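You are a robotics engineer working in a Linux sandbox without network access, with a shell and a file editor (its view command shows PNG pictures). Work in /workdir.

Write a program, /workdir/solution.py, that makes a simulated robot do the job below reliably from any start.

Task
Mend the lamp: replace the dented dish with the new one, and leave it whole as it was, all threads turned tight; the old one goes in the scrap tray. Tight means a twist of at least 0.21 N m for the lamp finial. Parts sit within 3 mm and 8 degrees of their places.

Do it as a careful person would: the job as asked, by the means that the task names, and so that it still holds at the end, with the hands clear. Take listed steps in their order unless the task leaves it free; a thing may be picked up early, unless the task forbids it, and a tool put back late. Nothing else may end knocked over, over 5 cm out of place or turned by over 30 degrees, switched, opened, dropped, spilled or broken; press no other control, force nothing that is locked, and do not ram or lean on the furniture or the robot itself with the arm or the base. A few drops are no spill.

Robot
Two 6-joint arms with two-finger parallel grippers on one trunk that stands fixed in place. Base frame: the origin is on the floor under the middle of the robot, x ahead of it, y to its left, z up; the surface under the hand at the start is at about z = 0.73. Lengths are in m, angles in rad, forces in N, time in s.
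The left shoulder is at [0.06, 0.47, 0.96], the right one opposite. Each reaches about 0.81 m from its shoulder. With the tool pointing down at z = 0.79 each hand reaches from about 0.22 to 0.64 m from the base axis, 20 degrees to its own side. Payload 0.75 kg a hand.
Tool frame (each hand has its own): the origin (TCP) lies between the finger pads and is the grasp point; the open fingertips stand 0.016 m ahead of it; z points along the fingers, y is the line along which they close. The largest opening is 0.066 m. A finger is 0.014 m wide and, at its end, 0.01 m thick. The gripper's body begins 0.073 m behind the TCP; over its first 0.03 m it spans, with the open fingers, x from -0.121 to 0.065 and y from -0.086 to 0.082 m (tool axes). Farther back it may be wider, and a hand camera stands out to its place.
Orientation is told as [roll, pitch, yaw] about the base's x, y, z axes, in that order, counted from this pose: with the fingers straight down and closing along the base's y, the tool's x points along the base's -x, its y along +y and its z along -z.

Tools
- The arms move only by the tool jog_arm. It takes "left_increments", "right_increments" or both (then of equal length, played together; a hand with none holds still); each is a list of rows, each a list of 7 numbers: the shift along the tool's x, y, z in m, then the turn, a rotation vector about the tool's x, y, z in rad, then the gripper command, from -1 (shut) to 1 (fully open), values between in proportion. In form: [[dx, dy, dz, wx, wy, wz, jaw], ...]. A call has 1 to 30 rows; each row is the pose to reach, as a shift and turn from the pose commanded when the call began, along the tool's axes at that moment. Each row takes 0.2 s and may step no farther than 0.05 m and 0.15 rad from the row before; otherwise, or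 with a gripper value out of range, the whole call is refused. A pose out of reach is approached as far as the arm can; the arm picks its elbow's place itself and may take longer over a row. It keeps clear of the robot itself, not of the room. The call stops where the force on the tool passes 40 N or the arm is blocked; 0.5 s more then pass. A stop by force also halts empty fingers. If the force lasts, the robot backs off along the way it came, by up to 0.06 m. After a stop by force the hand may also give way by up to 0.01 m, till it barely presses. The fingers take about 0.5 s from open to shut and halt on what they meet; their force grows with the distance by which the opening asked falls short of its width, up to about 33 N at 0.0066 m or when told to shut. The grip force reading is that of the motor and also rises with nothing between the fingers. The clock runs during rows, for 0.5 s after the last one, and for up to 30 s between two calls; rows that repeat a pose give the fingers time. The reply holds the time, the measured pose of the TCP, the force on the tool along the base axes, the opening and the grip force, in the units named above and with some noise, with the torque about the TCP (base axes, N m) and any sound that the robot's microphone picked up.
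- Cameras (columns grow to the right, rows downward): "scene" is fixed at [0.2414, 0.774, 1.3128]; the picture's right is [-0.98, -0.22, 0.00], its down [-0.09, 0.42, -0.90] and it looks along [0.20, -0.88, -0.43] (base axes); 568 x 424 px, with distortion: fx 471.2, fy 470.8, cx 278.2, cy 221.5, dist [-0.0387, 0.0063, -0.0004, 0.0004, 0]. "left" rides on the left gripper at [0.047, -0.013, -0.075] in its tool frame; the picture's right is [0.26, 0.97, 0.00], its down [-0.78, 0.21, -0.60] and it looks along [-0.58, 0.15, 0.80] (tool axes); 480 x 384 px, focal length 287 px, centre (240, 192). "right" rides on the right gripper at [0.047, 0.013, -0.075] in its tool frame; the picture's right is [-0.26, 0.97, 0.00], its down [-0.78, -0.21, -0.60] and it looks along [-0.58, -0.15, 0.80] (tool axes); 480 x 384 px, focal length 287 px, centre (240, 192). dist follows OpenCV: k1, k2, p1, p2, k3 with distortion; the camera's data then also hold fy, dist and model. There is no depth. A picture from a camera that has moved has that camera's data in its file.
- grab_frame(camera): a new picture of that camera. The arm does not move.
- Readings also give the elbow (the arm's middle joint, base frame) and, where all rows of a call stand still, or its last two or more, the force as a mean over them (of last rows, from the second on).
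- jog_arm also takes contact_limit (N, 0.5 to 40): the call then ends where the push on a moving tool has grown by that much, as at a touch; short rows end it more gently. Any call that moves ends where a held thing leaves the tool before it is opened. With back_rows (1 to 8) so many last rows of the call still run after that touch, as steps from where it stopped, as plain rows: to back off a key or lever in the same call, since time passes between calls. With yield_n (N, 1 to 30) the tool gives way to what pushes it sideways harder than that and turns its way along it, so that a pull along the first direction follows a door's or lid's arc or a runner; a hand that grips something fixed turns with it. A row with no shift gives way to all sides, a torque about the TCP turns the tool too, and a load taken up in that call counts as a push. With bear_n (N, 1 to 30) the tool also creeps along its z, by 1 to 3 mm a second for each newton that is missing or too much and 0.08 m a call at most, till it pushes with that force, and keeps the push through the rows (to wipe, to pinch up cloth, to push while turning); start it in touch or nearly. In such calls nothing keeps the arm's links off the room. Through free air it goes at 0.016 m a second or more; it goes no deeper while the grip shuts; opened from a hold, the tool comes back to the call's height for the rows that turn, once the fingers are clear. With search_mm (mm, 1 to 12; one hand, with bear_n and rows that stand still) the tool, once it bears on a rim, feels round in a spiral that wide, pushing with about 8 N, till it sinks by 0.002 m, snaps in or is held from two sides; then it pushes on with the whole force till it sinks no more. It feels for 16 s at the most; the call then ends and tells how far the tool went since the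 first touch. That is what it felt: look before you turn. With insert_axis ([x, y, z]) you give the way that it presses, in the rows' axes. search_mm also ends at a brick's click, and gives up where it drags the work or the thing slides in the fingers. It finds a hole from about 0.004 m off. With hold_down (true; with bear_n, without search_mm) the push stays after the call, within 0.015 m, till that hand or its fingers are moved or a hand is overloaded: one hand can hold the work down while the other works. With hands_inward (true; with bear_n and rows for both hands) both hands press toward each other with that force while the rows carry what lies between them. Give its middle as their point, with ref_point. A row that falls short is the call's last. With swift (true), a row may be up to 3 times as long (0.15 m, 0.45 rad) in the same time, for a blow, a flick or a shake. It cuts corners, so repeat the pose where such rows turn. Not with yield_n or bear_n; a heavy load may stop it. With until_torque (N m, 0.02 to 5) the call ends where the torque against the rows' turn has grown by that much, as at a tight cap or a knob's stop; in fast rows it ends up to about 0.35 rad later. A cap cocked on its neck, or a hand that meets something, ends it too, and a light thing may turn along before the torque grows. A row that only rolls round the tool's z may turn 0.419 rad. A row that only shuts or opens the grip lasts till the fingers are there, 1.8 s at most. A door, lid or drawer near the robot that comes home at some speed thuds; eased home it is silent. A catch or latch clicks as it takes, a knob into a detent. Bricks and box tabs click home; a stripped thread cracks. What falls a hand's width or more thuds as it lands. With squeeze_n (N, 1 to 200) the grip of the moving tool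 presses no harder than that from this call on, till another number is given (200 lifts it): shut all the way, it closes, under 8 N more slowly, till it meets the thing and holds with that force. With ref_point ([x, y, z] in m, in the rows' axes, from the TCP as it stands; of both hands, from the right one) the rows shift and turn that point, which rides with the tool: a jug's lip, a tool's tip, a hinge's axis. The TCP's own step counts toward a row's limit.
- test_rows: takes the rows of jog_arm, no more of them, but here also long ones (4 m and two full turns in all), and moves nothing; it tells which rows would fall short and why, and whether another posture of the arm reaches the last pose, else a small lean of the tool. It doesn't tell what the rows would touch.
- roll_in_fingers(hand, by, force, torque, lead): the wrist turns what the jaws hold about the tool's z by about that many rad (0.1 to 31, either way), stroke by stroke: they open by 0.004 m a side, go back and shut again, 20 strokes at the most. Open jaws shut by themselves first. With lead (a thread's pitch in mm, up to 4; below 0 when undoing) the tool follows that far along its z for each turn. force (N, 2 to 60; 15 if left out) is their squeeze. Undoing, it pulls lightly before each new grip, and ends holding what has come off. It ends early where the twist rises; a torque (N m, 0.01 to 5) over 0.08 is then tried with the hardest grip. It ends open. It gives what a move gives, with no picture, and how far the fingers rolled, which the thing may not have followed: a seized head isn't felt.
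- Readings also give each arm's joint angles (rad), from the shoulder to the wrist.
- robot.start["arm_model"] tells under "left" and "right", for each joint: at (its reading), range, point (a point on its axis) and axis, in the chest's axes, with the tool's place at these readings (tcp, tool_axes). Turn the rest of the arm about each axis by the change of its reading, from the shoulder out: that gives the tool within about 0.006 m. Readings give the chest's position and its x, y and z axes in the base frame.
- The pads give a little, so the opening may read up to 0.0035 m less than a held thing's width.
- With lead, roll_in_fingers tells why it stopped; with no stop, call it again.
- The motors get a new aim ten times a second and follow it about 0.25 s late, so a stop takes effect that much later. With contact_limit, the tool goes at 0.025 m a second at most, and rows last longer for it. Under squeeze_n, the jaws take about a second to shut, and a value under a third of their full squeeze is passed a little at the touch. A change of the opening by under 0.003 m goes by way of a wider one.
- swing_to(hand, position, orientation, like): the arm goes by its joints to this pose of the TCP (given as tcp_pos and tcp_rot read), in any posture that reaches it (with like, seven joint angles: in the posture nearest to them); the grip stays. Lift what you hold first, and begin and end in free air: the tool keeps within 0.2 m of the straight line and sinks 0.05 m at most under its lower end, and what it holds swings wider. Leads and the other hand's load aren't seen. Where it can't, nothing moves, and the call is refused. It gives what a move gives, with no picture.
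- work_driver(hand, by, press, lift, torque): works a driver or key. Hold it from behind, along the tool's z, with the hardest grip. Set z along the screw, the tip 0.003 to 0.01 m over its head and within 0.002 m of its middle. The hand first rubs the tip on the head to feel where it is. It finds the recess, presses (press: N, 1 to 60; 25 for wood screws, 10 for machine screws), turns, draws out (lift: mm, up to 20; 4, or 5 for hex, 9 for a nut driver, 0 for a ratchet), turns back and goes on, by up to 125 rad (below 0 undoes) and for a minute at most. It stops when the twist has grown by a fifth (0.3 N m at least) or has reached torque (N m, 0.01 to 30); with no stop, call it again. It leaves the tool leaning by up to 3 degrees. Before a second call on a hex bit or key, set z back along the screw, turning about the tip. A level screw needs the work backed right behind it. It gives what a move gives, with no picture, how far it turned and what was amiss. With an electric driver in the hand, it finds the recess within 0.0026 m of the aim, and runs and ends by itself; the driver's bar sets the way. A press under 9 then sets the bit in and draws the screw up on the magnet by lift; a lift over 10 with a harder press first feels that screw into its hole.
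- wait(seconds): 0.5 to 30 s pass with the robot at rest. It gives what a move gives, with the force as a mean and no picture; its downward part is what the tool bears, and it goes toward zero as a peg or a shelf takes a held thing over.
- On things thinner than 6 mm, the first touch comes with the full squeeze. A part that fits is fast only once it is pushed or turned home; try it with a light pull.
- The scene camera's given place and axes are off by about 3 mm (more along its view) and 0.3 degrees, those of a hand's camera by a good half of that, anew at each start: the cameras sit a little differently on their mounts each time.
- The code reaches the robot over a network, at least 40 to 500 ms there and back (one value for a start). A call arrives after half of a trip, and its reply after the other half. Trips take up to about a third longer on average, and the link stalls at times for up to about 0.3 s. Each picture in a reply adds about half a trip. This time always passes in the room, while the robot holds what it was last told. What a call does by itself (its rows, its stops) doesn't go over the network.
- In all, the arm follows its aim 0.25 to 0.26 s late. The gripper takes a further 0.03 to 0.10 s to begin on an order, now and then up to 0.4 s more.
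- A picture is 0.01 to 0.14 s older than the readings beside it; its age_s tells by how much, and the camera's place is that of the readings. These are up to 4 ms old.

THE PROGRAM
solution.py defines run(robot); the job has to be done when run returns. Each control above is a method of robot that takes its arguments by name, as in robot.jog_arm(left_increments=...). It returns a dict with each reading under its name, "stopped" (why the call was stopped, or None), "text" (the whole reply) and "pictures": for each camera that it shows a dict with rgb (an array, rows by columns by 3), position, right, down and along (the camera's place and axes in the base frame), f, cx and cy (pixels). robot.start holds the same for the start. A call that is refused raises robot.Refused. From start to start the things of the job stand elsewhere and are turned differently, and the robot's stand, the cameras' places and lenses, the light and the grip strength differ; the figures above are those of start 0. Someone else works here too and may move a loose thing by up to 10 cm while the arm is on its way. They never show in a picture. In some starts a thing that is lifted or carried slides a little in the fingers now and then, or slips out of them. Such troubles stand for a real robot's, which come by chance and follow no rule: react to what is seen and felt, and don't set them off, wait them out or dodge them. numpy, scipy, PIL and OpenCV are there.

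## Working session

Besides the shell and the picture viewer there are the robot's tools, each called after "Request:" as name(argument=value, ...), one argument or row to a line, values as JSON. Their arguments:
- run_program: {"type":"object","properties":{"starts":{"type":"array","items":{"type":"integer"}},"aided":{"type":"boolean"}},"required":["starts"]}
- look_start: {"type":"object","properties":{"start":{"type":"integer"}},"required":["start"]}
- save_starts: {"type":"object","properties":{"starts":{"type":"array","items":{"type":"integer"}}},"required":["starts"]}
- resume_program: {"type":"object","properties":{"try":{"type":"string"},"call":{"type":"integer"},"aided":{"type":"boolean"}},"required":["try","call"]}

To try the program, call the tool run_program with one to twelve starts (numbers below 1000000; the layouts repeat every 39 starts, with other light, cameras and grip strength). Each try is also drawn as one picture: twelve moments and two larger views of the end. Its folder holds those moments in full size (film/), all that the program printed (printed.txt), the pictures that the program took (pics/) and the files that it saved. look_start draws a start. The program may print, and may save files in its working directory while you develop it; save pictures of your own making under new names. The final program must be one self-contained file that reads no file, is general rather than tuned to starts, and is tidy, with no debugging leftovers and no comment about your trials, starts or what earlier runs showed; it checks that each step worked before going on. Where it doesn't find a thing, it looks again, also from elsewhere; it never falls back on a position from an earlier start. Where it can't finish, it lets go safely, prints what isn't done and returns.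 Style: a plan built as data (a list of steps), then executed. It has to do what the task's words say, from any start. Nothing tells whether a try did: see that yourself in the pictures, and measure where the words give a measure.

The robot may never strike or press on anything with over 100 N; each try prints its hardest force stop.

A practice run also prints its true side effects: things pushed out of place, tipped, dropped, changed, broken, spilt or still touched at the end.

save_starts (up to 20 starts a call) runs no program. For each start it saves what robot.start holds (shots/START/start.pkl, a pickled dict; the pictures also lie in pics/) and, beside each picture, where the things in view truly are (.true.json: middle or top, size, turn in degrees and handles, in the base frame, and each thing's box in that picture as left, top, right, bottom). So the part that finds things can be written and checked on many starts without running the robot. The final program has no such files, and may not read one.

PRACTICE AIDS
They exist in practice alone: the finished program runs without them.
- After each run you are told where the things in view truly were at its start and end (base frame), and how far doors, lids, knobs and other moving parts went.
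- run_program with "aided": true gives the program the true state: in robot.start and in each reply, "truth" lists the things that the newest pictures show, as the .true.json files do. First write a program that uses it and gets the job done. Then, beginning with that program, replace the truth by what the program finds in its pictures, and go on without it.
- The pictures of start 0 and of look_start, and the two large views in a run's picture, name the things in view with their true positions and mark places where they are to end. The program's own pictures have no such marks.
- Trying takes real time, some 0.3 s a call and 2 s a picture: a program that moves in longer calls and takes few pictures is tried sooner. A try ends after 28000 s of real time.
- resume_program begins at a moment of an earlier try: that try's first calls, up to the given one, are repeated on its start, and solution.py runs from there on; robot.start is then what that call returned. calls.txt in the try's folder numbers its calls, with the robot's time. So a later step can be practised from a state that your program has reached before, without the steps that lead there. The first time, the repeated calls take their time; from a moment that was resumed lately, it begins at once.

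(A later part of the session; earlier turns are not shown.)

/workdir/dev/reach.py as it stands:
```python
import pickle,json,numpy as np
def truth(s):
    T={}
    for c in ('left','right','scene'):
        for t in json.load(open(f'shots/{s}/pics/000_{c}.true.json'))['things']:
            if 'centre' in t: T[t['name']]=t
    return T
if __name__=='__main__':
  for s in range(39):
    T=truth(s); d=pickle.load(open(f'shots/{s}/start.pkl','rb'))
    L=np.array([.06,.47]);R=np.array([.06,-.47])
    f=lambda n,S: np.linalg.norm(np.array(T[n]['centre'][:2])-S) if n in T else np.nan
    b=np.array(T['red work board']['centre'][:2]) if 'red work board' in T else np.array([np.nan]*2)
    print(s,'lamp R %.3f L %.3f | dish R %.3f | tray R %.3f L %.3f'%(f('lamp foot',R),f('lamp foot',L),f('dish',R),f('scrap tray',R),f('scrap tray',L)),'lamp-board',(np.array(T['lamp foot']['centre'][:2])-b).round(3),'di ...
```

```bash
cd /workdir/dev; cat src/e_job.py
```

```text
# ---------------------------------------------------------------- what is where

CELL = 0.005
GRID = np.stack(np.meshgrid(np.arange(0.1, 0.85, CELL), np.arange(-0.7, 0.6, CELL), [0.0], indexing='ij'), -1)[:, :, 0]
# Hand poses for an overview (x, y to the arm's own side, z, outward lean), and for waiting.
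OVERVIEWS = [(0.25, 0.17, 1.17, -0.12), (0.35, 0.17, 1.17, 0.12), (0.3, 0.34, 1.15, 0.0), (0.43, 0.14, 1.1, 0.2)]
REST = (0.27, 0.42, 1.12, 0.0)
# Radius and height of the patch that a standing thing makes on the red board.
PATCH = {'lamp': (0.057, 0.005), 'tray': (0.08, 0.02), 'new dish': (0.052, 0.022), 'dented dish': (0.052, 0.022),
         'short stem': (0.018, 0.02), 'collar': (0.021, 0.015), 'finial': (0.017, 0.02)}
# What a fit needs in a search of the whole board: score, on_red and merit.
CONVINCING = {'lamp': (0.45, 0.0, 30), 'tray': (0.62, 0.45, 25), 'new dish': (0.45, 0.2, 25), 'dented dish': (0.4, 0.0, 25),
              'short stem': (0.55, 0.4, 15), 'collar': (0.55, 0.4, 15), 'finial': (0.55, 0.4, 15)}
SURE = 0.45           # the score that a fit needs near a known place
HEADINGS = np.arange(30) * TURN / 30
THREAD = 6.0 * TURN   # of the finial, from tight to free


def hand_pose(p, heading, lean):
    """Fingers down, leaning toward the heading, and closing across it."""
    return Pose(p, euler('ZY', [heading, np.pi - lean]))


def cheapest(choices, costs, what):
    if not np.isfinite(np.min(costs, initial=np.inf)):
        raise Trouble(f'there is no way to {what}')
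    return choices[int(np.argmin(costs))]


def disc(radius):
    size = 2 * round(radius / CELL) + 1
    return cv2.getStructuringElement(cv2.MORPH_ELLIPSE, (size, size)).astype(np.float32)


class Bench:
    """The two arms, and what their cameras have shown."""

    def __init__(self, robot):
        self.left, self.right = self.arms = Arm(robot, 'left'), Arm(robot, 'right')
        self.stack = ['foot', 'long stem', 'dented dish', 'short stem', 'collar', 'finial']
        self.at = {}                                  # the lamp, the tray and the loose parts
        self.bare = np.zeros(GRID.shape[:2], bool)    # where the board was seen
        self.yaws = {}                                # how each part was turned on the lamp
        self.undone = 0.0                             # how far the finial is unscrewed

    def other(self, arm):
        return self.right if arm is self.left else self.left

    def model(self, name):
        if name != 'lamp':
            return model_of(name)
        return [(shape, self.level(part)) for part in self.stack for shape in SHAPES[part]]

    def level(self, part):
        return PARTS[part].seat + (part == 'finial') * np.clip(self.undone, 0, THREAD) / TURN * PITCH

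    def seat(self, part):
        return self.at['lamp'] + self.level(part) * UP

    def home(self, part):
        """The thing that a part belongs to just now, and the part's own pose."""
        return ('lamp', self.seat(part)) if part in self.stack else (part, self.at[part])

    def solids(self, ignore=None):
        """Rows of point and radius on all that stands on the board, and on the card behind it."""
        clouds = [np.zeros((0, 3))] + [pose(cloud_of(self.model(name))) for name, pose in self.at.items() if name != ignore]
        if self.bare.any():
            far_edge = GRID[self.bare][:, 0].max()
            clouds.append([[far_edge + 0.01 + 0.5 * z, y, BOARD + z]
                           for y in np.arange(-0.6, 0.5, 0.05) for z in np.arange(0, 0.3, 0.04)])
        return np.pad(np.vstack(clouds), ((0, 0), (0, 1)))

    def travel(self, arm, goal):
        other = np.pad(self.other(arm).body(), ((0, 0), (0, 1)), constant_values=0.045)
        arm.travel(goal, np.r_[self.solids(), other])

    def fit(self, picture, name, guess, shift, aim, any_yaw=False):
        """Fits a standing thing near the guess."""
        model = self.model(name)
        kinds = [type(shape) for shape, _ in model]
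        period = SPOUTS if Bowl in kinds else TURN / 4 if Tray in kinds else 0.0
        yaws = np.arange(6) * period / 6 if any_yaw and period else [0.0]
        spread = uncertainty(guess, picture.tool.p, shift, spin=0.08 if period else 0.002, aim=aim)
        priors = [upright(guess.p, guess.yaw + yaw) for yaw in yaws]
        fits = [picture.search(model, priors, spread, 4000 if len(priors) == 1 else 1500)]
        if fits[0].score > 0.3 and any(shape in SHAPES['dented dish'][1:] for shape, _ in model):
            for k in range(1, 5):
                pose = fits[0].pose @ upright([0, 0, 0], k * SPOUTS)
                fits.append(picture.refine(model, pose, upright(guess.p, pose.yaw), spread, ((4, 3, 2), (2, 2))))
        return best_of(fits)

    def level_hand(self, arm, picture, fit):
        """A thing stands upright, so what lean it seems to have is the hand's. Returns its true pose."""
        level = turn_onto(fit.pose.z, UP)
        arm.true_turn = level @ arm.true_turn
        picture.tool, picture.camera = (pose.turned(level, picture.tool.p) for pose in (picture.tool, picture.camera))
        return fit.pose.turned(level, picture.tool.p)

    def accept(self, arm, picture, name, fit):
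        self.at[name] = self.level_hand(arm, picture, fit)
        arm.turns[name] = arm.true_turn

    def look(self, arm, name, picture=None, near=False):
        """Looks for a thing at its known place, and notes exactly where it is."""
        picture, fits = picture or arm.picture(), []
        for shift, aim, any_yaw in [(0.003, 0.012, False)] * near + [(0.012, 0.035, False), (0.02, 0.035, True)]:
            fits.append(self.fit(picture, name, self.at[name], [shift, shift, min(shift, 0.006)], aim, any_yaw))
            if fits[-1].score > SURE and fits[-1].count >= 40:
                break
        else:
            fits = [fit for fit in fits if fit.score > 0.36 and fit.merit > 40]
        if fits:
            self.accept(arm, picture, name, best_of(fits))
        return bool(fits)

    def top_view(self, picture, height):
        """The picture laid on a level plane: where it shows red, and where it shows anything."""
        uv = picture.project(GRID + height * UP)
        return sample(picture.red, uv), picture.shows(uv).astype(np.float32)

    def spot(self, picture, name):
        """Searches a whole picture for a thing that stands on the board. Returns its fit, or None."""
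        radius, height = PATCH[name]
        red, seen = self.top_view(picture, BOARD + height)

        def share(image, inner, outer):
            total = [cv2.filter2D(x, -1, disc(outer)) - (inner > 0) * cv2.filter2D(x, -1, disc(inner))
                     for x in (image * seen, seen)]
            return total[0] / (total[1] + 0.1 * disc(outer).sum())

        likely = share(1 - red, 0, 0.85 * radius) * share(red, 1.15 * radius, 1.15 * radius + 0.02)
        for other, pose in self.at.items():
            if other not in (name, 'tray') and name != 'tray':
                likely[norm((GRID - pose.p)[..., :2]) < PATCH[other][0]] = 0
        fits = []
        for _ in range(3):
            place = GRID.reshape(-1, 3)[likely.argmax()]
            if likely.max() < 0.2:
                break
            likely[norm(GRID - place) < radius] = 0
            fit = self.fit(picture, name, upright(place + BOARD * UP), [0.008, 0.008, 0.006], 0.035, any_yaw=True)
            if all(np.greater((fit.score, fit.on_red, fit.merit), CONVINCING[name])):
                fits.append(fit)
        return best_of(fits) if fits else None

    def overlook(self, arm, name):
        """A pose from which the hand's camera has the whole of a low thing in view."""
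        aim = arm.mount(0.27 * unit(np.array([0, -0.28, 1])))
        hands = [hand_pose([0, 0, 0], heading, lean) for lean in (0.0, 0.2, 0.4) for heading in HEADINGS]
        poses = [hand + (self.at[name].p - hand(aim)) for hand in hands]
        costs = arm.strain(poses, self.solids()) + 3 * (1 + np.array([hand.z[2] for hand in hands]))
        return cheapest(poses, costs, f'look at the {name}')

    def go_to(self, arm, view):
        x, y, z, lean = view
        goal = arm.within_reach(hand_pose([x, np.sign(arm.shoulder[1]) * y, z], 0.0, lean))
        if norm(goal.p - arm.tool.p) > 0.02:
            self.travel(arm, goal)

    def call(self, arm):
        """Makes room for this arm."""
        self.go_to(self.other(arm), REST)
        return arm

    def nearest(self, place):
        """The arm nearer to a place; the right one in doubt, as it has more room for parts."""
        left, right = (norm(place - arm.shoulder) for arm in self.arms)
        return self.left if left < right - 0.025 else self.right

    def sight(self, arm, name):
        """Searches a new picture for a thing, and notes where it is."""
        picture = arm.picture()
        fit = self.spot(picture, name)
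        if fit:
            self.accept(arm, picture, name, fit)
        return bool(fit)

    def find(self, arm, name):
        """Searches for a thing that is not where it was, from one viewpoint after another."""
        if self.sight(arm, name):
            return
        for seeker in (arm, self.other(arm)):
            for view in OVERVIEWS:
                self.go_to(seeker, view)
                if self.sight(seeker, name):
                    self.call(arm)
                    return
            self.go_to(seeker, REST)
        raise Trouble(f'the {name} is nowhere to be seen')

    def calibrate(self, arm, picture):
        """Finds the camera's true place on the hand from the fingers in its picture."""
        fit = picture.search([(Fingers(), 0.0)], [picture.tool], np.eye(6) * 0.002 ** 2)
        if fit.score > SURE:
            arm.mount = fit.pose.inv @ picture.camera
            picture.camera = picture.tool @ arm.mount

    def survey(self):
        """Finds the lamp, the new dish, the tray and the free parts of the board."""
        merits = {'lamp': 0, 'tray': 0, 'new dish': 0}
        for arm in self.arms:
            arm.move(arm.tool + max(1.1 - arm.tool.p[2], 0.005) * UP)
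        for arm in sorted(self.arms, key=lambda arm: abs(arm.tool.p[1])):
            if abs(arm.tool.p[1]) < 0.17:
                self.go_to(arm, OVERVIEWS[0])
        for number, view in enumerate(OVERVIEWS):
            for arm in self.arms:
                self.go_to(arm, view)
                picture = arm.picture(covered=False)
                self.calibrate(arm, picture)
                picture.cover_fingers(OPEN)
                for name in merits:
                    fit = self.spot(picture, name)
                    if fit and fit.merit > merits[name]:
                        merits[name] = fit.merit
                        self.accept(arm, picture, name, fit)
                    elif fit:
                        self.level_hand(arm, picture, fit)
                red, seen = self.top_view(picture, BOARD)
                self.bare |= cv2.morphologyEx(np.uint8(red * seen > 0.6), cv2.MORPH_OPEN, np.uint8(disc(0.01))) > 0
            if number and all(merits.values()):
                return
        raise Trouble('not found: ' + ', '.join(name for name in merits if not merits[name]))
```

```bash
cd /workdir/dev; cat src/f_handle.py
```

```text
# ---------------------------------------------------------------- taking and placing a part

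LEANS = np.arange(0, 0.95, 0.1)
LIGHT, CARRY, FIRM = 10, 20, 60     # squeeze, N


def grip_pose(part, base, heading, lean):
    """The hand's pose when it holds a part that stands at base."""
    pose = hand_pose(base.p + (PARTS[part].grip + 0.005 * np.sin(lean)) * UP, heading, lean)
    return pose + -PARTS[part].ahead * pose.z


class Handler(Bench):
    """An end of a part's way is given as (thing that it lies on or in, the part's pose there)."""

    def headroom(self, part, thing):
        """How far a part has to rise to be clear of its place."""
        return ROD_TIP + 0.008 - self.level(part) if thing == 'lamp' else 0.03

    def stand_off(self, arm, part, thing, grip):
        """The pose behind a grip from which the hand looks, and to which it draws back."""
        height = PARTS[part].height
        top = max(height, ROD_TIP - self.level(part)) if thing == 'lamp' else height + 0.04 * (thing == 'tray')
        return arm.within_reach(grip + (PARTS[part].grip + PARTS[part].ahead - top - 0.045) * grip.z)

    def grip_costs(self, arm, part, end, lean, headings=HEADINGS):
        thing, base = end
        solids, grips = self.solids(thing), [grip_pose(part, base, heading, lean) for heading in headings]
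        costs = arm.strain(grips, solids) + arm.strain([grip + self.headroom(part, thing) * UP for grip in grips], solids)
        for k in np.flatnonzero(np.isfinite(costs)):
            costs[k] += 0.3 * arm.strain([self.stand_off(arm, part, thing, grips[k])], solids)[0]
        return costs

    def best_way(self, part, ends, arms, leans=LEANS):
        """A part keeps its lean in the fingers, so the arm and lean have to suit all ends of its way."""
        ways = [(arm, lean) for arm in arms for lean in leans]
        costs = [2 * lean + sum(self.grip_costs(arm, part, end, lean).min() for end in ends) for arm, lean in ways]
        return cheapest(ways, costs, f'carry the {part}')

    def carrier(self, part, end, arms, leans=LEANS):
        """The arm that takes the part to this end. If none can, the part is first put within reach."""
        try:
            arm = self.best_way(part, [self.home(part), end], arms, leans)[0]
        except Trouble:
            arm = self.best_way(part, [end], arms, leans)[0]
            giver = self.call(self.best_way(part, [self.home(part)], self.arms)[0])
            self.take(giver, part)
            self.park(giver, arm)
        return self.call(arm)

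    def visit(self, arm, thing, viewpoint):
        """Goes to look at a thing, until it is where the viewpoint was chosen for."""
        arm.recall(thing)
        for _ in range(5):
            before = self.at[thing].p
            self.travel(arm, viewpoint())
            if not self.look(arm, thing):
                self.find(arm, thing)
            elif norm(self.at[thing].p - before) < 0.012:
                return
        raise Trouble(f'the {thing} could not be made out')

    def centre(self, arm, part, heading, lean):
        """With the open fingers round a part, looks once more and sets them exactly."""
        thing, before = self.home(part)
        if not self.look(arm, thing, near=True) or norm(self.home(part)[1].p - before.p) > 0.012:
            raise Trouble(f'the {part} is not between the fingers')
        arm.settle(grip_pose(part, self.home(part)[1], heading, lean),
                   (0.0005, 0.001, 0.002) if thing == 'lamp' and part == 'finial' else (0.001, 0.001, 0.0015))

    def reach_for(self, arm, part, choose):
        """Brings the open fingers round a part; choose() gives the heading and lean for its present place."""
        thing, way = self.home(part)[0], []

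        def viewpoint():
            way[:] = choose()
            return self.stand_off(arm, part, thing, grip_pose(part, self.home(part)[1], *way))

        self.visit(arm, thing, viewpoint)
        if PARTS[part].opening < OPEN:
            arm.open(PARTS[part].opening)
        arm.move(grip_pose(part, self.home(part)[1], *way))
        self.centre(arm, part, *way)

    def grasp(self, arm, part, squeeze):
        width = arm.shut(squeeze)
        if abs(width - PARTS[part].width) > 0.004:
            raise Trouble(f'the fingers shut on {width:.3f} m, not on the {part}')

    def lift(self, arm, part):
        """Raises the gripped part clear of its place, and makes sure that it came along."""
        thing, base = self.home(part)
        arm.load, arm.load_pose = part, arm.tool.inv @ base
        arm.load_pose.p[1] = 0.0
        if thing == 'lamp':
            self.yaws.setdefault(self.stack.pop(), base.yaw)
        else:
            del self.at[part]
        arm.move(arm.tool + (self.headroom(part, thing) + 0.012) * UP, pace=0.3)
        self.check_hold(arm)

    def take(self, arm, part, ends=(), leans=LEANS, turn=None):
        """Picks a part up with a lean that suits these ends too; a dish at this turn from a spout."""
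        def choose():
            lean = self.best_way(part, [self.home(part), *ends], [arm], leans)[1]
            headings = HEADINGS if turn is None else self.at[part].yaw + turn + SPOUTS * np.arange(5)
            return cheapest(headings, self.grip_costs(arm, part, self.home(part), lean, headings), f'take the {part}'), lean

        self.reach_for(arm, part, choose)
        self.grasp(arm, part, CARRY)
        self.lift(arm, part)

    def check_hold(self, arm):
        """Finds how the part sits in the fingers. Returns the picture, with the hand and the part covered."""
        part = arm.load
        if arm.read('width') < 0.01:
            raise Dropped(f'the {part} slipped out of the fingers')
        picture = arm.picture(covered=False)
        if 'dish' in part:
            picture.cover_fingers(arm.read('width'))
        axes = np.kron(np.eye(2), arm.tool.R)
        same, slid = (picture.search(model_of(part), [arm.tool @ arm.load_pose], axes @ np.diag(spread) ** 2 @ axes.T)
                      for spread in ([0.0015, 0.0007, 0.0015, 0.015, 0.02, 0.02], [0.005, 0.0007, 0.005, 0.015, 0.18, 0.06]))
        fit = slid if slid.score > same.score + 0.06 else same
        if fit.score < 0.3:
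            raise Trouble(f'the {part} cannot be made out in the fingers')
        arm.load_pose = arm.tool.inv @ fit.pose
        arm.cover_hand(picture)
        return picture

    def holding(self, arm, place, yaw):
        """The hand's pose that has the held part upright at this place."""
        return upright(place, yaw) @ arm.load_pose.inv

    def put_costs(self, arm, place, yaws, ignore=None):
        solids = self.solids(ignore)
        return sum(arm.strain([self.holding(arm, place + rise * UP, yaw) for yaw in yaws], solids) for rise in (0, 0.08))

    def height_over(self, arm, place):
        return arm.tool(arm.load_pose.p)[2] - place[2]

    def let_go(self, arm, thing):
        """Opens the fingers and draws them back from the part."""
        part, arm.load = arm.load, None
        arm.open(PARTS[part].opening)
        arm.move(self.stand_off(arm, part, thing, arm.tool))
        if PARTS[part].opening < OPEN:
            arm.open()

    def lower(self, arm, place):
        """Lowers the held part until it rests, which has to be at about the height of this place."""
        for _ in range(2):
            arm.press_down(3, max(self.height_over(arm, place), 0) + 0.014)
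            if self.height_over(arm, place) < 0.004:
                break
        if abs(self.height_over(arm, place)) > 0.01:
            raise Trouble(f'the {arm.load} ends {self.height_over(arm, place):.3f} m above its place')

    def set_down(self, arm, place, yaw):
        """Stands the held part on what is below it, at about this place."""
        part = arm.load
        arm.settle(self.holding(arm, place + 0.014 * UP, yaw), 0.003)
        self.lower(arm, place)
        self.at[part] = upright(arm.tool(arm.load_pose.p), yaw)
        self.let_go(arm, part)
        if not self.look(arm, part, near=True):
            self.at.pop(part)
            raise Trouble(f'the {part} does not stand where it was put')

    def room(self, part):
        """For each cell of the board, how much of it would stay free round the part."""
        return cv2.distanceTransform(np.uint8(self.bare), cv2.DIST_L2, 5) * CELL - PATCH[part][0]

    def free_places(self, part, arms):
        """Places on the board for a part, within reach of these arms, the best first."""
        def short_of(space, least, ample):
            return np.where(space < least, np.inf, 25 * np.maximum(ample - space, 0))

        costs = short_of(self.room(part), 0.015, 0.05) + 2 * norm((GRID - self.at['lamp'].p)[..., :2])
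        for name, pose in self.at.items():
            away = np.linalg.norm((GRID - pose.p)[..., :2], 6 if name == 'tray' else 2, -1) - PATCH[name][0] - PATCH[part][0]
            costs += short_of(away, 0.025, 0.06 if name == 'tray' else 0.1 if name == 'lamp' else 0.08)
        if 'dish' not in part:
            costs += 30 * np.maximum(0.1 - np.abs(GRID[..., 1]), 0)     # the middle stays free for a hand-over
        for arm in arms:
            costs += short_of(0.68 - norm((GRID - arm.shoulder)[..., :2]), 0, 0.12)
        for _ in range(25):
            cost, place = costs.min(), GRID.reshape(-1, 3)[costs.argmin()]
            if np.isfinite(cost):
                costs[norm(GRID - place) < 0.03] = np.inf
                yield cost, place + self.at['lamp'].p[2] * UP

    def park(self, arm, taker):
        """Stands the held part on a free place of the board that the taker reaches too."""
        part, yaws = arm.load, HEADINGS[::2]
        for _ in range(5):
            choices, costs = [], []
            for cost, place in self.free_places(part, {arm, taker}):
                if cost < min(costs, default=np.inf):
                    choices += [(place, yaw) for yaw in yaws]
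                    costs += list(cost + self.put_costs(arm, place, yaws))
            place, yaw = cheapest(choices, costs, f'put the {part} down')
            self.travel(arm, self.holding(arm, place + 0.08 * UP, yaw))
            red, seen = self.top_view(self.check_hold(arm), place[2])
            away = norm((GRID - place)[..., :2])
            seen = (seen > 0) & (away < 0.12)
            self.bare[seen] = cv2.blur(red, (2, 2))[seen] > 0.25
            if self.room(part).flat[away.argmin()] >= 0.015:
                return self.set_down(arm, place, yaw)
        raise Trouble(f'there is no room for the {part}')

    def onto_rod(self, arm, yaws):
        """Brings the held part over the rod's tip, with the first of these yaws that suits the arm, and gets
        the rod into its bore. The hand first stands a little aside, where its camera sees the rod."""
        part = arm.load
        arm.recall('lamp')

        def tip():
            return self.at['lamp'].p + ROD_TIP * UP

        def over(gap, yaw):
            return self.holding(arm, tip() + gap * UP, yaw)

        costs = arm.strain([over(0.004, yaw) for yaw in yaws], self.solids('lamp')) + 0.2 * np.arange(len(yaws))
        yaw = cheapest(yaws, costs, f'bring the {part} over the rod')
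        for attempt in range(3):
            view = over(0.028, yaw)
            view = arm.within_reach(view + -0.02 * ('dish' not in part) * view.R[:, 0] * [1, 1, 0])
            if attempt:
                arm.move(arm.tool + 0.02 * UP)
            self.travel(arm, view)
            picture = self.check_hold(arm)
            if 'dish' not in part and not self.look(arm, 'lamp', picture, near=True):
                raise Trouble('the lamp is not under the hand')
            arm.move(over(0.014, yaw))
            arm.settle(over(0.005, yaw), (0.001, 0.001, 0.002))
            arm.press_down(3, 0.01)
            if self.height_over(arm, tip()) > -0.005:
                arm.press_down(3, 0.008, search_mm=3 if part == 'finial' else 5)
            if self.height_over(arm, tip()) < -0.005 or part == 'finial':
                return yaw
        raise Trouble(f'the {part} does not go onto the rod')

    def is_seated(self, arm, part):
        """Whether a new picture shows the lamp with this part on top or without it. The stack follows."""
        picture, fits = arm.picture(), []
        below = [name for name in self.stack if name != part]
        for self.stack in (below, below + [part]):
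            fits.append(self.fit(picture, 'lamp', self.at['lamp'], [0.006, 0.006, 0.004], 0.025, any_yaw='dish' in part))
        seated = bool(fits[1].merit > fits[0].merit)
        self.stack = below + [part] * seated
        if fits[seated].score > SURE:
            self.accept(arm, picture, 'lamp', fits[seated])
        return seated

    def free_hand(self, arm):
        """Takes the hand out of where a step broke off: straight up with a part, backward without."""
        if arm.load and arm.read('width') > 0.01:
            rise = BOARD + ROD_TIP + 0.03 - arm.tool(arm.load_pose.p)[2]
            arm.move(arm.tool + np.clip(rise, 0.01, 0.12) * UP, pace=0.3)
            return
        arm.load = None
        arm.open(min(OPEN, arm.read('width') + 0.026))
        if arm.tool.p[2] < BOARD + 0.29:
            arm.move(arm.tool + -0.075 * arm.tool.z)
        arm.open()

    def locate(self, part):
        """Finds a part that has gone astray: back on the lamp, or standing on the board."""
        arm, seat = self.call(self.nearest(self.at['lamp'].p)), ('lamp', self.seat(part))
        lean = self.best_way(part, [seat], [arm])[1]
        heading = cheapest(HEADINGS, self.grip_costs(arm, part, seat, lean), 'look at the lamp')
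        arm.recall('lamp')
        self.travel(arm, self.stand_off(arm, part, 'lamp', grip_pose(part, seat[1], heading, lean)))
        fits_next = abs(PARTS[part].seat - PARTS[self.stack[-1]].seat - PARTS[self.stack[-1]].height) < MM
        if not (fits_next and self.is_seated(arm, part)):
            self.find(arm, part)

    def empty_hands(self):
        for arm in self.arms:
            self.free_hand(arm)
        for arm in self.arms:
            if arm.load:
                self.park(arm, arm)

    def recover(self):
        """After a failed step: leaves the hands empty and clear, and every part at a known place."""
        self.empty_hands()
        if all(name in self.at for name in ('lamp', 'tray')):
            for part in PARTS:
                if part not in self.stack and part not in self.at:
                    self.locate(part)
```

```bash
cd /workdir/dev; cat src/g_steps.py
```

```text
# ---------------------------------------------------------------- the steps of the job

# Twist as read, N m. TIGHT is the 0.21 asked plus the wrist's friction and noise; the pads slip at about AMPLE.
SNUG, TIGHT, AMPLE = 0.12, 0.255, 0.31


class Job(Handler):
    def __init__(self, robot):
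        super().__init__(robot)
        self.spouts = 0.0       # which way the dented dish pointed

    def turner(self):
        return self.call(self.nearest(self.at['lamp'].p))

    def finial_grip(self, arm):
        """The least lean with which the hand can turn the finial, and the headings at a stroke's two ends."""
        base, out = self.at['lamp'] + (ROD_TIP + 0.006) * UP, arm.heading_to(self.at['lamp'].p)
        for lean, swing in [(0.0, 2.75)] + [(lean, 0.8) for lean in np.arange(0.12, 0.8, 0.04)]:
            if all(arm.reaches(grip_pose('finial', base, out + side * swing, lean), 0.01) for side in (-1, 0, 1)):
                return lean, out - swing, out + swing
        raise Trouble('the finial is out of reach')

    def swing(self, arm, by, lean, **options):
        """Turns the hand about the lamp's axis, anticlockwise from above. Returns why it stopped."""
        if not lean:
            return arm.roll(-by, **options)
        start, axis = arm.tool, self.at['lamp'].p
        angles = np.linspace(0, by, int(abs(by) / 0.08) + 2)[1:]
        return arm.follow([arm.solve(start.turned(rot(angle * UP), axis))[0] for angle in angles], **options)

    def heading(self, arm, middle):
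        return middle + wrap(bearing(arm.tool.R[:, 1]) - TURN / 4 - middle)

    def round_finial(self, arm):
        """Brings the open fingers round the finial. Returns the lean and the ends of a stroke."""
        way = []

        def choose():
            way[:] = self.finial_grip(arm)
            return np.mean(way[1:]), way[0]

        self.reach_for(arm, 'finial', choose)
        return way

    def regrip(self, arm, heading, way, squeeze):
        """Swings the open fingers to this heading and grips the finial there."""
        lean, middle = way[0], np.mean(way[1:])
        self.swing(arm, heading - self.heading(arm, middle), lean)
        self.centre(arm, 'finial', heading, lean)
        self.grasp(arm, 'finial', squeeze)

    def unscrew(self, arm):
        """Unscrews the finial, stroke by stroke, and lifts it off with a grip too light to lift the lamp."""
        lean, first, last = way = self.round_finial(arm)
        for _ in range(3 * (not self.undone)):
            self.regrip(arm, first, way, FIRM)
            arm.press_down(8, 0.01)
            self.swing(arm, 1.2, lean, **arm.pressing(8))
            self.undone = 1.2 * (arm.twist() > -1.5 * SNUG)
            arm.open()
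            if self.undone:
                break
        if not self.undone:
            raise Trouble('the finial does not come loose')
        left = max(THREAD + 1.5 - self.undone, TURN / 2)
        strokes = int(np.ceil(left / (last - first)))
        for stroke in range(strokes):
            if stroke:
                arm.open()
            self.regrip(arm, first, way, CARRY)
            self.swing(arm, left / strokes, lean)
            self.undone += left / strokes
        arm.shut(LIGHT)
        self.lift(arm, 'finial')
        arm.shut(CARRY)

    def set_aside(self, part):
        """Takes the top part off the lamp and stands it on the board."""
        if part in self.stack:
            arm = self.turner()
            self.unscrew(arm) if part == 'finial' else self.take(arm, part)
            self.park(arm, arm)

    def in_tray(self, part):
        return part in self.at and np.abs(self.at['tray'].inv(self.at[part].p)).max() < 0.025

    def scrap(self, part):
        """Takes the top part off the lamp and lays it in the tray."""
        if part in self.stack:
            self.spouts = self.at['lamp'].yaw
        arm = self.carrier(part, ('tray', self.at['tray']), self.arms)
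        self.visit(arm, 'tray', lambda: self.overlook(arm, 'tray'))
        if self.in_tray(part):
            return
        self.take(arm, part, [('tray', self.at['tray'])])
        arm.recall('tray')
        place = self.at['tray'].p + 0.004 * UP
        yaw = cheapest(HEADINGS, self.put_costs(arm, place, HEADINGS, 'tray'), 'reach the tray')
        self.travel(arm, self.holding(arm, place + 0.08 * UP, yaw))
        self.check_hold(arm)
        self.set_down(arm, place, yaw)
        self.visit(arm, 'tray', lambda: self.overlook(arm, 'tray'))
        if not self.look(arm, part) or not self.in_tray(part):
            raise Trouble(f'the {part} does not lie in the tray')

    def fetch_dish(self, arm, part):
        """Takes the dish so that its spouts can point as the old ones did. The dish will hide the lamp,
        so the hand first looks at the rod from where it will hold the dish."""
        way = []

        def viewpoint():
            costs = [2 * lean + self.grip_costs(arm, part, ('lamp', self.seat(part)), lean, self.spouts + HEADINGS)
                     + np.tile(self.grip_costs(arm, part, self.home(part), lean, self.at[part].yaw + HEADINGS)
                               .reshape(5, -1).min(0), 5) for lean in LEANS]
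            way[:] = cheapest([(self.spouts + turn, lean) for lean in LEANS for turn in HEADINGS], np.ravel(costs),
                              f'bring the {part} to the lamp')
            return arm.within_reach(grip_pose(part, self.at['lamp'] + (ROD_TIP + 0.04) * UP, *way))

        self.visit(arm, 'lamp', viewpoint)
        arm.move(grip_pose(part, self.at['lamp'] + (ROD_TIP + 0.004) * UP, *way))
        self.look(arm, 'lamp', near=True)
        self.take(arm, part, leans=way[1:], turn=way[0] - self.spouts)

    def points_right(self):
        return abs(wrap(self.at['lamp'].yaw - self.spouts, SPOUTS)) < 0.12

    def fit_on(self, part):
        """Takes a part from the board and slides it down the rod."""
        dish = 'dish' in part
        if part in self.stack and (not dish or self.points_right()):
            return
        self.set_aside(part)
        end = 'lamp', self.seat(part)
        arm = self.carrier(part, end, self.arms)
        self.fetch_dish(arm, part) if dish else self.take(arm, part, [end])
        turns = np.array(sorted(wrap(HEADINGS), key=abs))
        yaw = self.onto_rod(arm, self.spouts + turns[np.abs(wrap(turns, SPOUTS)) < 0.01] if dish else self.yaws[part] + turns)
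        arm.move(arm.tool + min(0.006 - self.height_over(arm, self.seat(part).p), 0) * UP, pace=0.3)
        self.lower(arm, self.seat(part).p)
        if dish:
            self.at['lamp'] = upright(self.at['lamp'].p, yaw)
        self.let_go(arm, 'lamp')
        if not self.is_seated(arm, part) or dish and not self.points_right():
            raise Trouble(f'the {part} does not sit in its place')

    def screw_on(self):
        """Sets the finial on the rod and turns it down until it is snug."""
        arm = self.turner()
        lean, first, last = way = self.finial_grip(arm)
        if 'finial' in self.stack:
            lean, first, last = way = self.round_finial(arm)
            self.regrip(arm, last, way, CARRY)
        else:
            self.take(self.carrier('finial', ('lamp', self.seat('finial')), [arm], [lean]), 'finial', leans=[lean])
            turn = (arm.tool @ arm.load_pose).yaw - self.heading(arm, 0)
            self.onto_rod(arm, np.array([last + turn]))
            self.stack.append('finial')
            arm.load, self.undone = None, THREAD
        while self.undone > -2 * TURN:
            before = self.heading(arm, np.mean(way[1:]))
            stopped = self.swing(arm, first - before, lean, until_torque=SNUG, **arm.pressing(3))
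            self.undone += self.heading(arm, np.mean(way[1:])) - before
            snug = self.undone < 1.5 * TURN and (stopped or arm.twist() > SNUG)
            arm.open()
            if snug:
                self.undone = 0.0
                arm.move(self.stand_off(arm, 'finial', 'lamp', arm.tool))
                return
            self.regrip(arm, last, way, CARRY)
        raise Trouble('the finial turns without coming to its seat')

    def tighten(self):
        """Turns the finial on in small steps, pressing so that the foot stays, until the twist is ample or
        stays high enough while the pads slip."""
        arm = self.turner()
        lean, first, last = way = self.round_finial(arm)
        for press in (9, 15, 5, 12):
            self.regrip(arm, np.mean(way[1:]) + 0.5, way, FIRM)
            arm.press_down(press, 0.01)
            twists = [0.0, 0.0]
            while len(twists) < 9 and np.mean(twists[-3:]) < AMPLE:
                self.swing(arm, -0.12, lean, **arm.pressing(press))
                twists.append(arm.twist())
            arm.open()
            if np.mean(twists[-3:]) > AMPLE or np.mean(twists[-5:]) > TIGHT:
                arm.move(self.stand_off(arm, 'finial', 'lamp', arm.tool))
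                return
        raise Trouble('the finial does not get tight')

    def withdraw(self):
        for arm in self.arms:
            self.go_to(arm, REST)


PLAN = [
    ('find the lamp, the new dish and the tray', Job.survey),
    ('unscrew the finial', Job.set_aside, 'finial'),
    ('take off the collar', Job.set_aside, 'collar'),
    ('take off the short stem', Job.set_aside, 'short stem'),
    ('lay the dented dish in the tray', Job.scrap, 'dented dish'),
    ('put on the new dish', Job.fit_on, 'new dish'),
    ('put on the short stem', Job.fit_on, 'short stem'),
    ('put on the collar', Job.fit_on, 'collar'),
    ('screw on the finial', Job.screw_on),
    ('tighten the finial', Job.tighten),
    ('take the hands away', Job.withdraw),
]
TRIES = 5


def attempt(robot, name, *actions):
    """Runs the actions in turn. Tells whether they all worked."""
    try:
        for action in actions:
            action()
    except (Trouble, robot.Refused) as trouble:
        print(f'Could not {name}: {trouble}')
        return False
    return True


def run(robot):
    job = Job(robot)
    for number, (name, step, *arguments) in enumerate(PLAN):
        action = partial(step, job, *arguments)
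        if not any(attempt(robot, name, *[job.recover] * bool(k), action) for k in range(TRIES)):
            attempt(robot, 'let go', job.empty_hands, job.withdraw)
            print('Not done: ' + '; '.join(name for name, *_ in PLAN[number:]))
            return
    print('The lamp is mended.')
```

```bash
cd /workdir/dev; cat driver.py; echo ------; cat harness.py; echo ------; cat mock.py; echo -----; cat ed.py; cat build.sh
```

```text
import sys,traceback; sys.path.insert(0,'/workdir/dev')
import harness as H, sol
def run(robot):
    H.install(sol); robot=H.Spy(robot); jobs=[]
    init=sol.Job.__init__
    def keep(s,r): init(s,r); jobs.append(s)
    sol.Job.__init__=keep
    att=sol.attempt
    def attempt(robot,name,*a):
        H.say('=====',name); H.finish(jobs[0]); H.save_state(jobs[0]); return att(robot,name,*a)
    sol.attempt=attempt
    sol.print=lambda *a:(H.say('PRINT',*a),print(H.S['n'],*a))
    try: sol.run(robot)
    except Exception: traceback.print_exc(file=sys.stdout)
    H.finish(jobs[0])
------
"""dev only: logs replies, pictures and fits"""
import sys,os,pickle,time,traceback; sys.path.insert(0,'/workdir/dev')
import numpy as np,cv2
np.set_printoptions(precision=1,suppress=True,linewidth=200)
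LOG=[];T={};S={'n':0,'t':0,'pic':0}
OUT=[]
def say(*a):
    if not OUT: OUT.append(open('dev.txt','a'))
    print('%3d %5.0f'%(S['n'],S['t']),*a,flush=True,file=OUT[0])
class Spy:
    def __init__(s,robot): s._r=robot;s.start=robot.start;s.Refused=robot.Refused;s.note(robot.start)
    def note(s,r):
        S['t']=r.get('time_s',S['t'])
        for t in r.get('truth',[]):
            if 'centre' in t:
                o=T.get(t['name'])
                if o and t['name'] in('lamp foot','scrap tray') and np.linalg.norm(np.subtract(o['centre'],t['centre']))>.01: say('TRUTH MOVED',t['name'],o['centre'],t['centre'])
                T[t['name']]=t
    def __getattr__(s,k):
        f=getattr(s._r,k)
        def g(**kw):
            r=f(**kw);S['n']+=1;s.note(r)
            LOG.append((S['n'],k,kw,{a:b for a,b in r.items() if a!='pictures'}))
            if k=='grab_frame': S['pic']=S['n']
            if r.get('stopped'): say('STOP',r['stopped'][:110])
            ex=[l for l in r['text'].split('\n') if not l.startswith(('left_','right_','chest','time_s','left joints','right joints','taken','stopped','truth','head pan'))]
            if ex and k!='grab_frame': say('TEXT',str(ex)[:200])
            return r
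        return g
FITS=[]
def draw(P,model,pose,txt=''):
    im=P.rgb[:,:,::-1].copy();im[P.free==0]=im[P.free==0]//2+np.array([50,0,0],'u1')
    F=P.outline(model,pose,4.0)
    if len(F):
        _,uv,_=P.lines(F,pose)
        for u in uv[np.abs(uv).max(1)<1000]: cv2.circle(im,tuple(np.round(u*8).astype(int)),4,(0,255,0),-1,cv2.LINE_AA,3)
    cv2.putText(im,txt,(3,378),0,.5,(0,255,255),1);return im
def install(sol):
    os.makedirs('fits',exist_ok=True)
    orig=sol.Picture.search
    def label(model):
        return '+'.join(next((n for n,v in sol.SHAPES.items() if any(x is sh for x in v)),'fingers')[:6] for sh,_ in model if not isinstance(sh,sol.Bowl)).replace(' ','')
    def search(P,model,priors,spread,*a,**k):
        t=time.time();fit=orig(P,model,priors,spread,*a,**k);lab=label(model)
        desc=[(next(((n,i) for n,v in sol.SHAPES.items() for i,x in enumerate(v) if x is sh),None),lv) for sh,lv in model]
        FITS.append(dict(pic=S['pic'],model=desc,tool=(P.tool.p,P.tool.R),camera=(P.camera.p,P.camera.R),priors=[(p.p,p.R) for p in priors],spread=spread,fit=(fit.pose.p,fit.pose.R,fit.score,fit.count),free=cv2.imencode('.png',P.free)[1],truth=dict(T)))
        if fit.score>.3: cv2.imwrite('fits/%03d_%03d_%s.jpg'%(S['pic'],len(FITS),lab),draw(P,model,fit.pose,'%d %s %.2f %d'%(S['pic'],lab,fit.score,fit.count)))
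        if fit.score>.4 or len(priors)==1: say('  fit',lab,'%.2f'%fit.score,fit.count,'d',(fit.pose.p-priors[0].p)*1000,np.degrees(sol.rotvec(fit.pose.R@priors[0].R.T)),'%.1fs'%(time.time()-t))
        return fit
    sol.Picture.search=search
    acc=sol.Job.accept
    N={'lamp':('lamp foot',.1015),'tray':('scrap tray',.012),'new dish':('dish',.02),'dented dish':('dented dish',.02),'short stem':('short stem',.018),'collar':('lotus collar',.009),'finial':('lamp finial',.026)}
    def accept(job,arm,picture,name,fit):
        acc(job,arm,picture,name,fit);t=T.get(N[name][0])
        say(' seen',arm.side[0],name,(job.at[name].p*1000).round(1),'err',(job.at[name].p+[0,0,N[name][1]]-t['centre'])*1000 if t else None,'E',np.degrees(sol.rotvec(arm.true_turn)))
    sol.Job.accept=accept
def finish(job=None):
    pickle.dump((LOG,FITS),open('log.pkl','wb'))
    if job is not None: cv2.imwrite('bare.png',job.bare[::-1,::-1].astype('u1')*255)

def save_state(job):
    os.makedirs('state',exist_ok=True)
    keep=[(a,a.robot,a.reply) for a in job.arms]
    for a in job.arms: a.robot=None;a.reply={k:v for k,v in a.reply.items() if k!='pictures'}
    pickle.dump(job,open('state/%03d.pkl'%S['n'],'wb'))
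    for a,r,rep in keep: a.robot=r;a.reply=rep
def load_state(path,robot):
    job=pickle.load(open(path,'rb'))
    for a in job.arms: a.robot=robot
    return job
------
import sys,pickle,time,traceback; sys.path.insert(0,'/workdir/dev')
import numpy as np,sol
from sol import *
from reach import truth
np.set_printoptions(precision=2,suppress=True,linewidth=200)
class Fake:
    class Refused(Exception): pass
    def __init__(s,n):
        s.start=pickle.load(open(f'shots/{n}/start.pkl','rb'));s.r={k:v for k,v in s.start.items() if k.startswith(('left_','right_'))};s.r['stopped']=None;s.t=0;s.n=0;s.pics=0;s.mingap=1
    def jog_arm(s,**kw):
        side='left' if 'left_increments' in kw else 'right';rows=np.array(kw[side+'_increments']);assert 1<=len(rows)<=30
        prev=Pose()
        for w in rows:
            P=Pose(w[:3],rot(w[3:6]));d=prev.inv@P;prev=P
            assert norm(d.p)<=.05 and norm(rotvec(d.R))<=(.419 if not w[:5].any() else .15),(d.p,rotvec(d.R))
        T=Pose(s.r[side+'_tcp_pos'],euler('xyz',s.r[side+'_tcp_rot'])@FINGERS_DOWN)@P
        arm=getattr(s.job,side);job=s.job
        if 'bear_n' in kw and arm.load:
            b=T(arm.load_pose.p);floor=job.seat(arm.load).p[2] if norm((b-job.at['lamp'].p)[:2])<.01 else .745
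            if arm.load=='finial' and floor>.8: floor=.947
            T=T+(-min(b[2]-floor,.0032*len(rows)+.008)*UP)
        s.r=dict(s.r);s.r[side+'_tcp_pos']=T.p;s.r[side+'_tcp_rot']=Rotation.from_matrix(T.R@FINGERS_DOWN).as_euler('xyz')
        if rows[-1,6]>-1: s.r[side+'_width']=(rows[-1,6]+1)/2*OPEN
        s.r[side+'_wrist_torque']=-T.z*(.4 if job.undone<=0 else 0)
        s.t+=.2*len(rows)+1;s.n+=1;return s.r
    def wait(s,seconds): return s.r
Arm.aim_for=lambda s,q:q
def picture(s,**k): s.robot.pics+=1
Arm.picture=picture
def look(s,arm,name,picture=None,near=False):
    if picture is None: arm.picture()
    return True
Bench.look=look
def grasp(s,arm,part,sq): arm.shut(sq);arm.robot.r[arm.side+'_width']=PARTS[part].width
Handler.grasp=grasp
Handler.check_hold=lambda s,arm:arm.picture() or 1
Handler.is_seated=lambda s,a,p:s.stack.append(p) or True
Bench.top_view=lambda s,p,h:(np.ones(GRID.shape[:2]),)*2
def survey(s):
    T=s.T
    s.at={'lamp':upright([*T['lamp foot']['centre'][:2],.745],np.radians(T['lamp foot']['yaw']-18)),'tray':upright([*T['scrap tray']['centre'][:2],.745]),'new dish':upright([*T['dish']['centre'][:2],.745],np.radians(T['dish']['yaw']-18))}
    s.bare=(np.abs(GRID[...,:2]-T['red work board']['centre'][:2])<[.175,.36]).all(-1)
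    for n,p in s.at.items(): s.bare&=norm((GRID-p.p)[...,:2])>PATCH[n][0]*1.3
    for a in s.arms: a.move(a.tool+max(1.1-a.tool.p[2],.005)*UP)
    for a in sorted(s.arms,key=lambda a:abs(a.tool.p[1])):
        if abs(a.tool.p[1])<.17: s.go_to(a,OVERVIEWS[0])
    for v in OVERVIEWS[:2]:
        for a in s.arms: s.go_to(a,v)
lift=Handler.lift
sd=Handler.set_down
def sd2(s,arm,place,yaw):
    s.notes.append('[%.2f %.2f gap %d]'%(*place[:2],1000*min(norm((place-p.p)[:2])-PATCH[n][0]-PATCH[arm.load][0] for n,p in s.at.items())));sd(s,arm,place,yaw)
Handler.set_down=sd2
def lift2(s,arm,part):
    s.notes.append('%s:%s%.2f'%(part[:3],arm.side[0],np.arccos(min(1,-arm.tool.z[2]))));lift(s,arm,part)
Handler.lift=lift2
if __name__=='__main__':
  for n in map(int,sys.argv[1:]):
    r=Fake(n);job=r.job=Job(r);job.T=truth(n);job.notes=[];t=time.time()
    try:
        survey(job)
        for _,step,*a in PLAN[1:]: step(job,*a)
        print(n,'ok t=%d calls=%d pics=%d cpu=%d'%(r.t,r.n,r.pics,time.time()-t),*job.notes,flush=True)
    except Trouble as e: print(n,'FAIL',step.__name__,a,e,*job.notes,{k:v.p[:2] for k,v in job.at.items()},flush=True)
    except KeyError as e: print(n,'no truth',e)
-----
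def sub(p,*pairs):
    p='/workdir/dev/src/'+p;s=open(p).read()
    for a,b in pairs:
        if isinstance(a,tuple):
            i=s.index(a[0]);j=s.index(a[1],i) if a[1] else len(s);s=s[:i]+b+s[j:]
        else:
            assert s.count(a)==1,(p,a,s.count(a));s=s.replace(a,b)
    open(p,'w').write(s)
#!/bin/bash
cd /workdir/dev; cat src/*.py > sol.py
```

```bash
cd /workdir/dev; cat exp1.py; echo ------; cat log.py; echo -----; cat tr.py; echo ----; cat rel.py; ls /workdir/runs | tail -30; df -h /workdir | tail -1
```

```text
import sys,traceback; sys.path.insert(0,'/workdir/dev')
import harness as H, sol
from sol import *
def state():
    f,g=H.T['lamp foot'],H.T['lamp finial'];return np.array([f['centre'][0]*1000,f['centre'][1]*1000,f['yaw'],(g['yaw']-f['yaw']+180)%360-180])
def plain(job,arm,by,lead=0,step=.1,**o):
    s=arm.tool;n=int(abs(by)/step)+1;rows=[]
    for a in by*np.arange(1,n+1)/n:
        d=(rot(a*UP)-np.eye(3))@(s.p-job.at['lamp'].p)+a/TURN*PITCH*lead*UP
        rows.append(np.r_[d@arm.as_read.R,a*s.R[2]])
    return arm.jog(rows,**o)
def run(robot):
    H.install(sol); robot=H.Spy(robot); job=Job(robot)
    Arm.pressing=lambda s,f:dict(bear_n=f,insert_axis=(-s.as_read.R[2]).tolist())
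    P=lambda *a:H.say('X',*a)
    try:
        job.survey();arm=job.turner();lean,first,last=way=job.round_finial(arm);mid=np.mean(way[1:]);P('lean',lean,arm.solve(arm.tool)[1])
        def steps(n,d,press,every):
            tw=[]
            for k in range(n):
                plain(job,arm,d,**arm.pressing(press)) if lean else arm.roll(-d,**arm.pressing(press))
                tw.append('%.2f'%arm.twist())
                if k%every==every-1:
                    robot.grab_frame(camera=arm.side);P('step',d,'h %.0f'%np.degrees(job.heading(arm,mid)-mid),*tw,'truth',state(),'p',arm.tool.p*1000,'Fz',arm.read('wrist_force')[2]);tw=[]
        job.regrip(arm,mid-.45,way,FIRM);arm.press_down(8,.01);P('start',state(),'h %.0f'%np.degrees(job.heading(arm,mid)-mid))
        steps(21,.04,8,3);arm.open()
        job.regrip(arm,mid+.65,way,FIRM);arm.press_down(8,.01);P('retighten',state(),'h %.0f'%np.degrees(job.heading(arm,mid)-mid))
        steps(36,-.04,8,3);arm.open()
        job.regrip(arm,mid-.45,way,FIRM);arm.press_down(8,.01);P('loosen',state(),'h %.0f'%np.degrees(job.heading(arm,mid)-mid))
        steps(24,.04,8,3);arm.open()
        S=[('f20',20,0,0),('f8',8,0,0),('f20b3',20,3,0),('p20b6',20,6,1),('p8',8,0,1)] if lean else [('20',20,0,0),('8',8,0,0),('20b3',20,3,0),('33b10',60,10,0),('5',5,0,0)]
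        rng=np.random.default_rng(int(job.at['lamp'].p[0]*1e5))
        job.regrip(arm,first,way,20);job.swing(arm,last-first,lean);arm.open()
        for i in rng.permutation(len(S)):
            name,sq,bear,pl=S[i]
            for sign in ([1]*3+[-1]*3 if lean else [1,1,-1,-1]):
                job.regrip(arm,first if sign>0 else last,way,sq);s0=state();p0=arm.tool.p
                o=arm.pressing(bear) if bear else {};by=sign*(last-first)
                if pl: plain(job,arm,by,1,**o)
                elif lean or bear: job.swing(arm,by,lean,**o)
                else:
                    try: arm.jog([[0,0,-by*k/15/TURN*PITCH,0,0,-by*k/15] for k in range(1,16)])
                    except robot.Refused as e: P('refused',e);job.swing(arm,by,lean)
                p1=arm.tool.p;F=arm.read('wrist_force');arm.open();p2=arm.tool.p
                robot.grab_frame(camera=arm.side);d=state()-s0;d[3]=(d[3]-np.degrees(by)+180)%360-180
                P('walk',name,sign,'foot',d[:3],'lost',d[3].round(),'hand',(p1-p0)*1000,'open',(p2-p1)*1000,'F',F,'stretch %.3f'%arm.solve(arm.tool)[1])
    except Exception: traceback.print_exc(file=sys.stdout)
    H.finish(job)
------
import sys,pickle; sys.path.insert(0,'/workdir/dev')
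import numpy as np
np.set_printoptions(precision=1,suppress=True,linewidth=220)
LOG,FITS=pickle.load(open(sys.argv[1]+'/log.pkl','rb'))
a,b=int(sys.argv[2]),int(sys.argv[3])
for n,k,kw,r in LOG:
    if not a<=n<=b: continue
    if k=='grab_frame': print(n,'pic');continue
    side='left' if 'left_increments' in kw else 'right' if 'right_increments' in kw else side
    rows=kw.get(side+'_increments')
    o={x:(np.round(y,2).tolist() if x=='insert_axis' else y) for x,y in kw.items() if 'incr' not in x and x!='insert_axis'}
    last=np.array(rows[-1]) if rows else np.zeros(7)
    print(n,'%.0f'%r['time_s'],side[0],len(rows or []),'d',last[:3]*1000,'w%.2f,%.2f,%.2f'%tuple(last[3:6]),'| p',np.array(r[side+'_tcp_pos'])*1000,'rot',np.degrees(r[side+'_tcp_rot']),'F',np.array(r[side+'_wrist_force']),'Tz %.2f'%r[side+'_wrist_torque'][2],'w %.1f'%(1000*r[side+'_width']),o or '',(r['stopped'] or '')[:50])
-----
import sys,pickle,numpy as np
LOG,FITS=pickle.load(open(sys.argv[1]+'/log.pkl','rb'))
a,b=(int(x) for x in sys.argv[2:4]) if len(sys.argv)>3 else (0,9999)
short={'lamp foot':'foot','dish':'dish','dented dish':'dent','short stem':'stem','lotus collar':'col','lamp finial':'fin','scrap tray':'tray'}
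last=None
for n,k,kw,r in LOG:
    if k=='grab_frame' and a<=n<=b:
        T={t['name']:t for t in r.get('truth',[]) if 'centre' in t}
        print(n,' | '.join('%s %d,%d,%d %d'%(s,*np.round(1000*np.array(T[x]['centre'])),T[x]['yaw']) for x,s in short.items() if x in T))
----
import sys,pickle,re,numpy as np
for d in sys.argv[1:]:
    LOG,FITS=pickle.load(open(d+'/log.pkl','rb'))
    marks={int(l.split()[0]):l.split('=====')[1].strip() for l in open(d+'/dev.txt') if '=====' in l}
    print(d);on=False;line=''
    for n,k,kw,r in LOG:
        if n-1 in marks:
            if line: print(line);line=''
            on='finial' in marks[n-1]
            if on: line=' '+marks[n-1][:8]+': '
        if not on: continue
        if k=='grab_frame':
            T={t['name']:t for t in r.get('truth',[]) if 'centre' in t}
            if 'lamp foot' in T and 'lamp finial' in T and T['lamp finial']['centre'][2]>.9:
                f,g=T['lamp foot'],T['lamp finial'];line+='(%d,%d %d r%d) '%(f['centre'][0]*1000,f['centre'][1]*1000,f['yaw'],(g['yaw']-f['yaw'])%360)
        elif 'bear_n' in kw:
            s='left' if 'left_increments' in kw else 'right'
            if abs(kw[s+'_increments'][-1][5])>.01: line+='%.2f%s '%(r[s+'_wrist_torque'][2],'!' if r['stopped'] else '')
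    if line: print(line)
018_start1
018_start2
018_start8
019_start0
019_start4
020_start0
020_start4
021_start0
021_start3
022_start12
022_start2
022_start22
022_start3
022_start35
022_start5
022_start8
022_start9
023_start0
023_start1
023_start12
023_start16
023_start19
023_start22
023_start25
023_start26
023_start35
023_start5
023_start7
023_start8
024_start0
/dev/vda        252G  2.5G   79G   4% /
```

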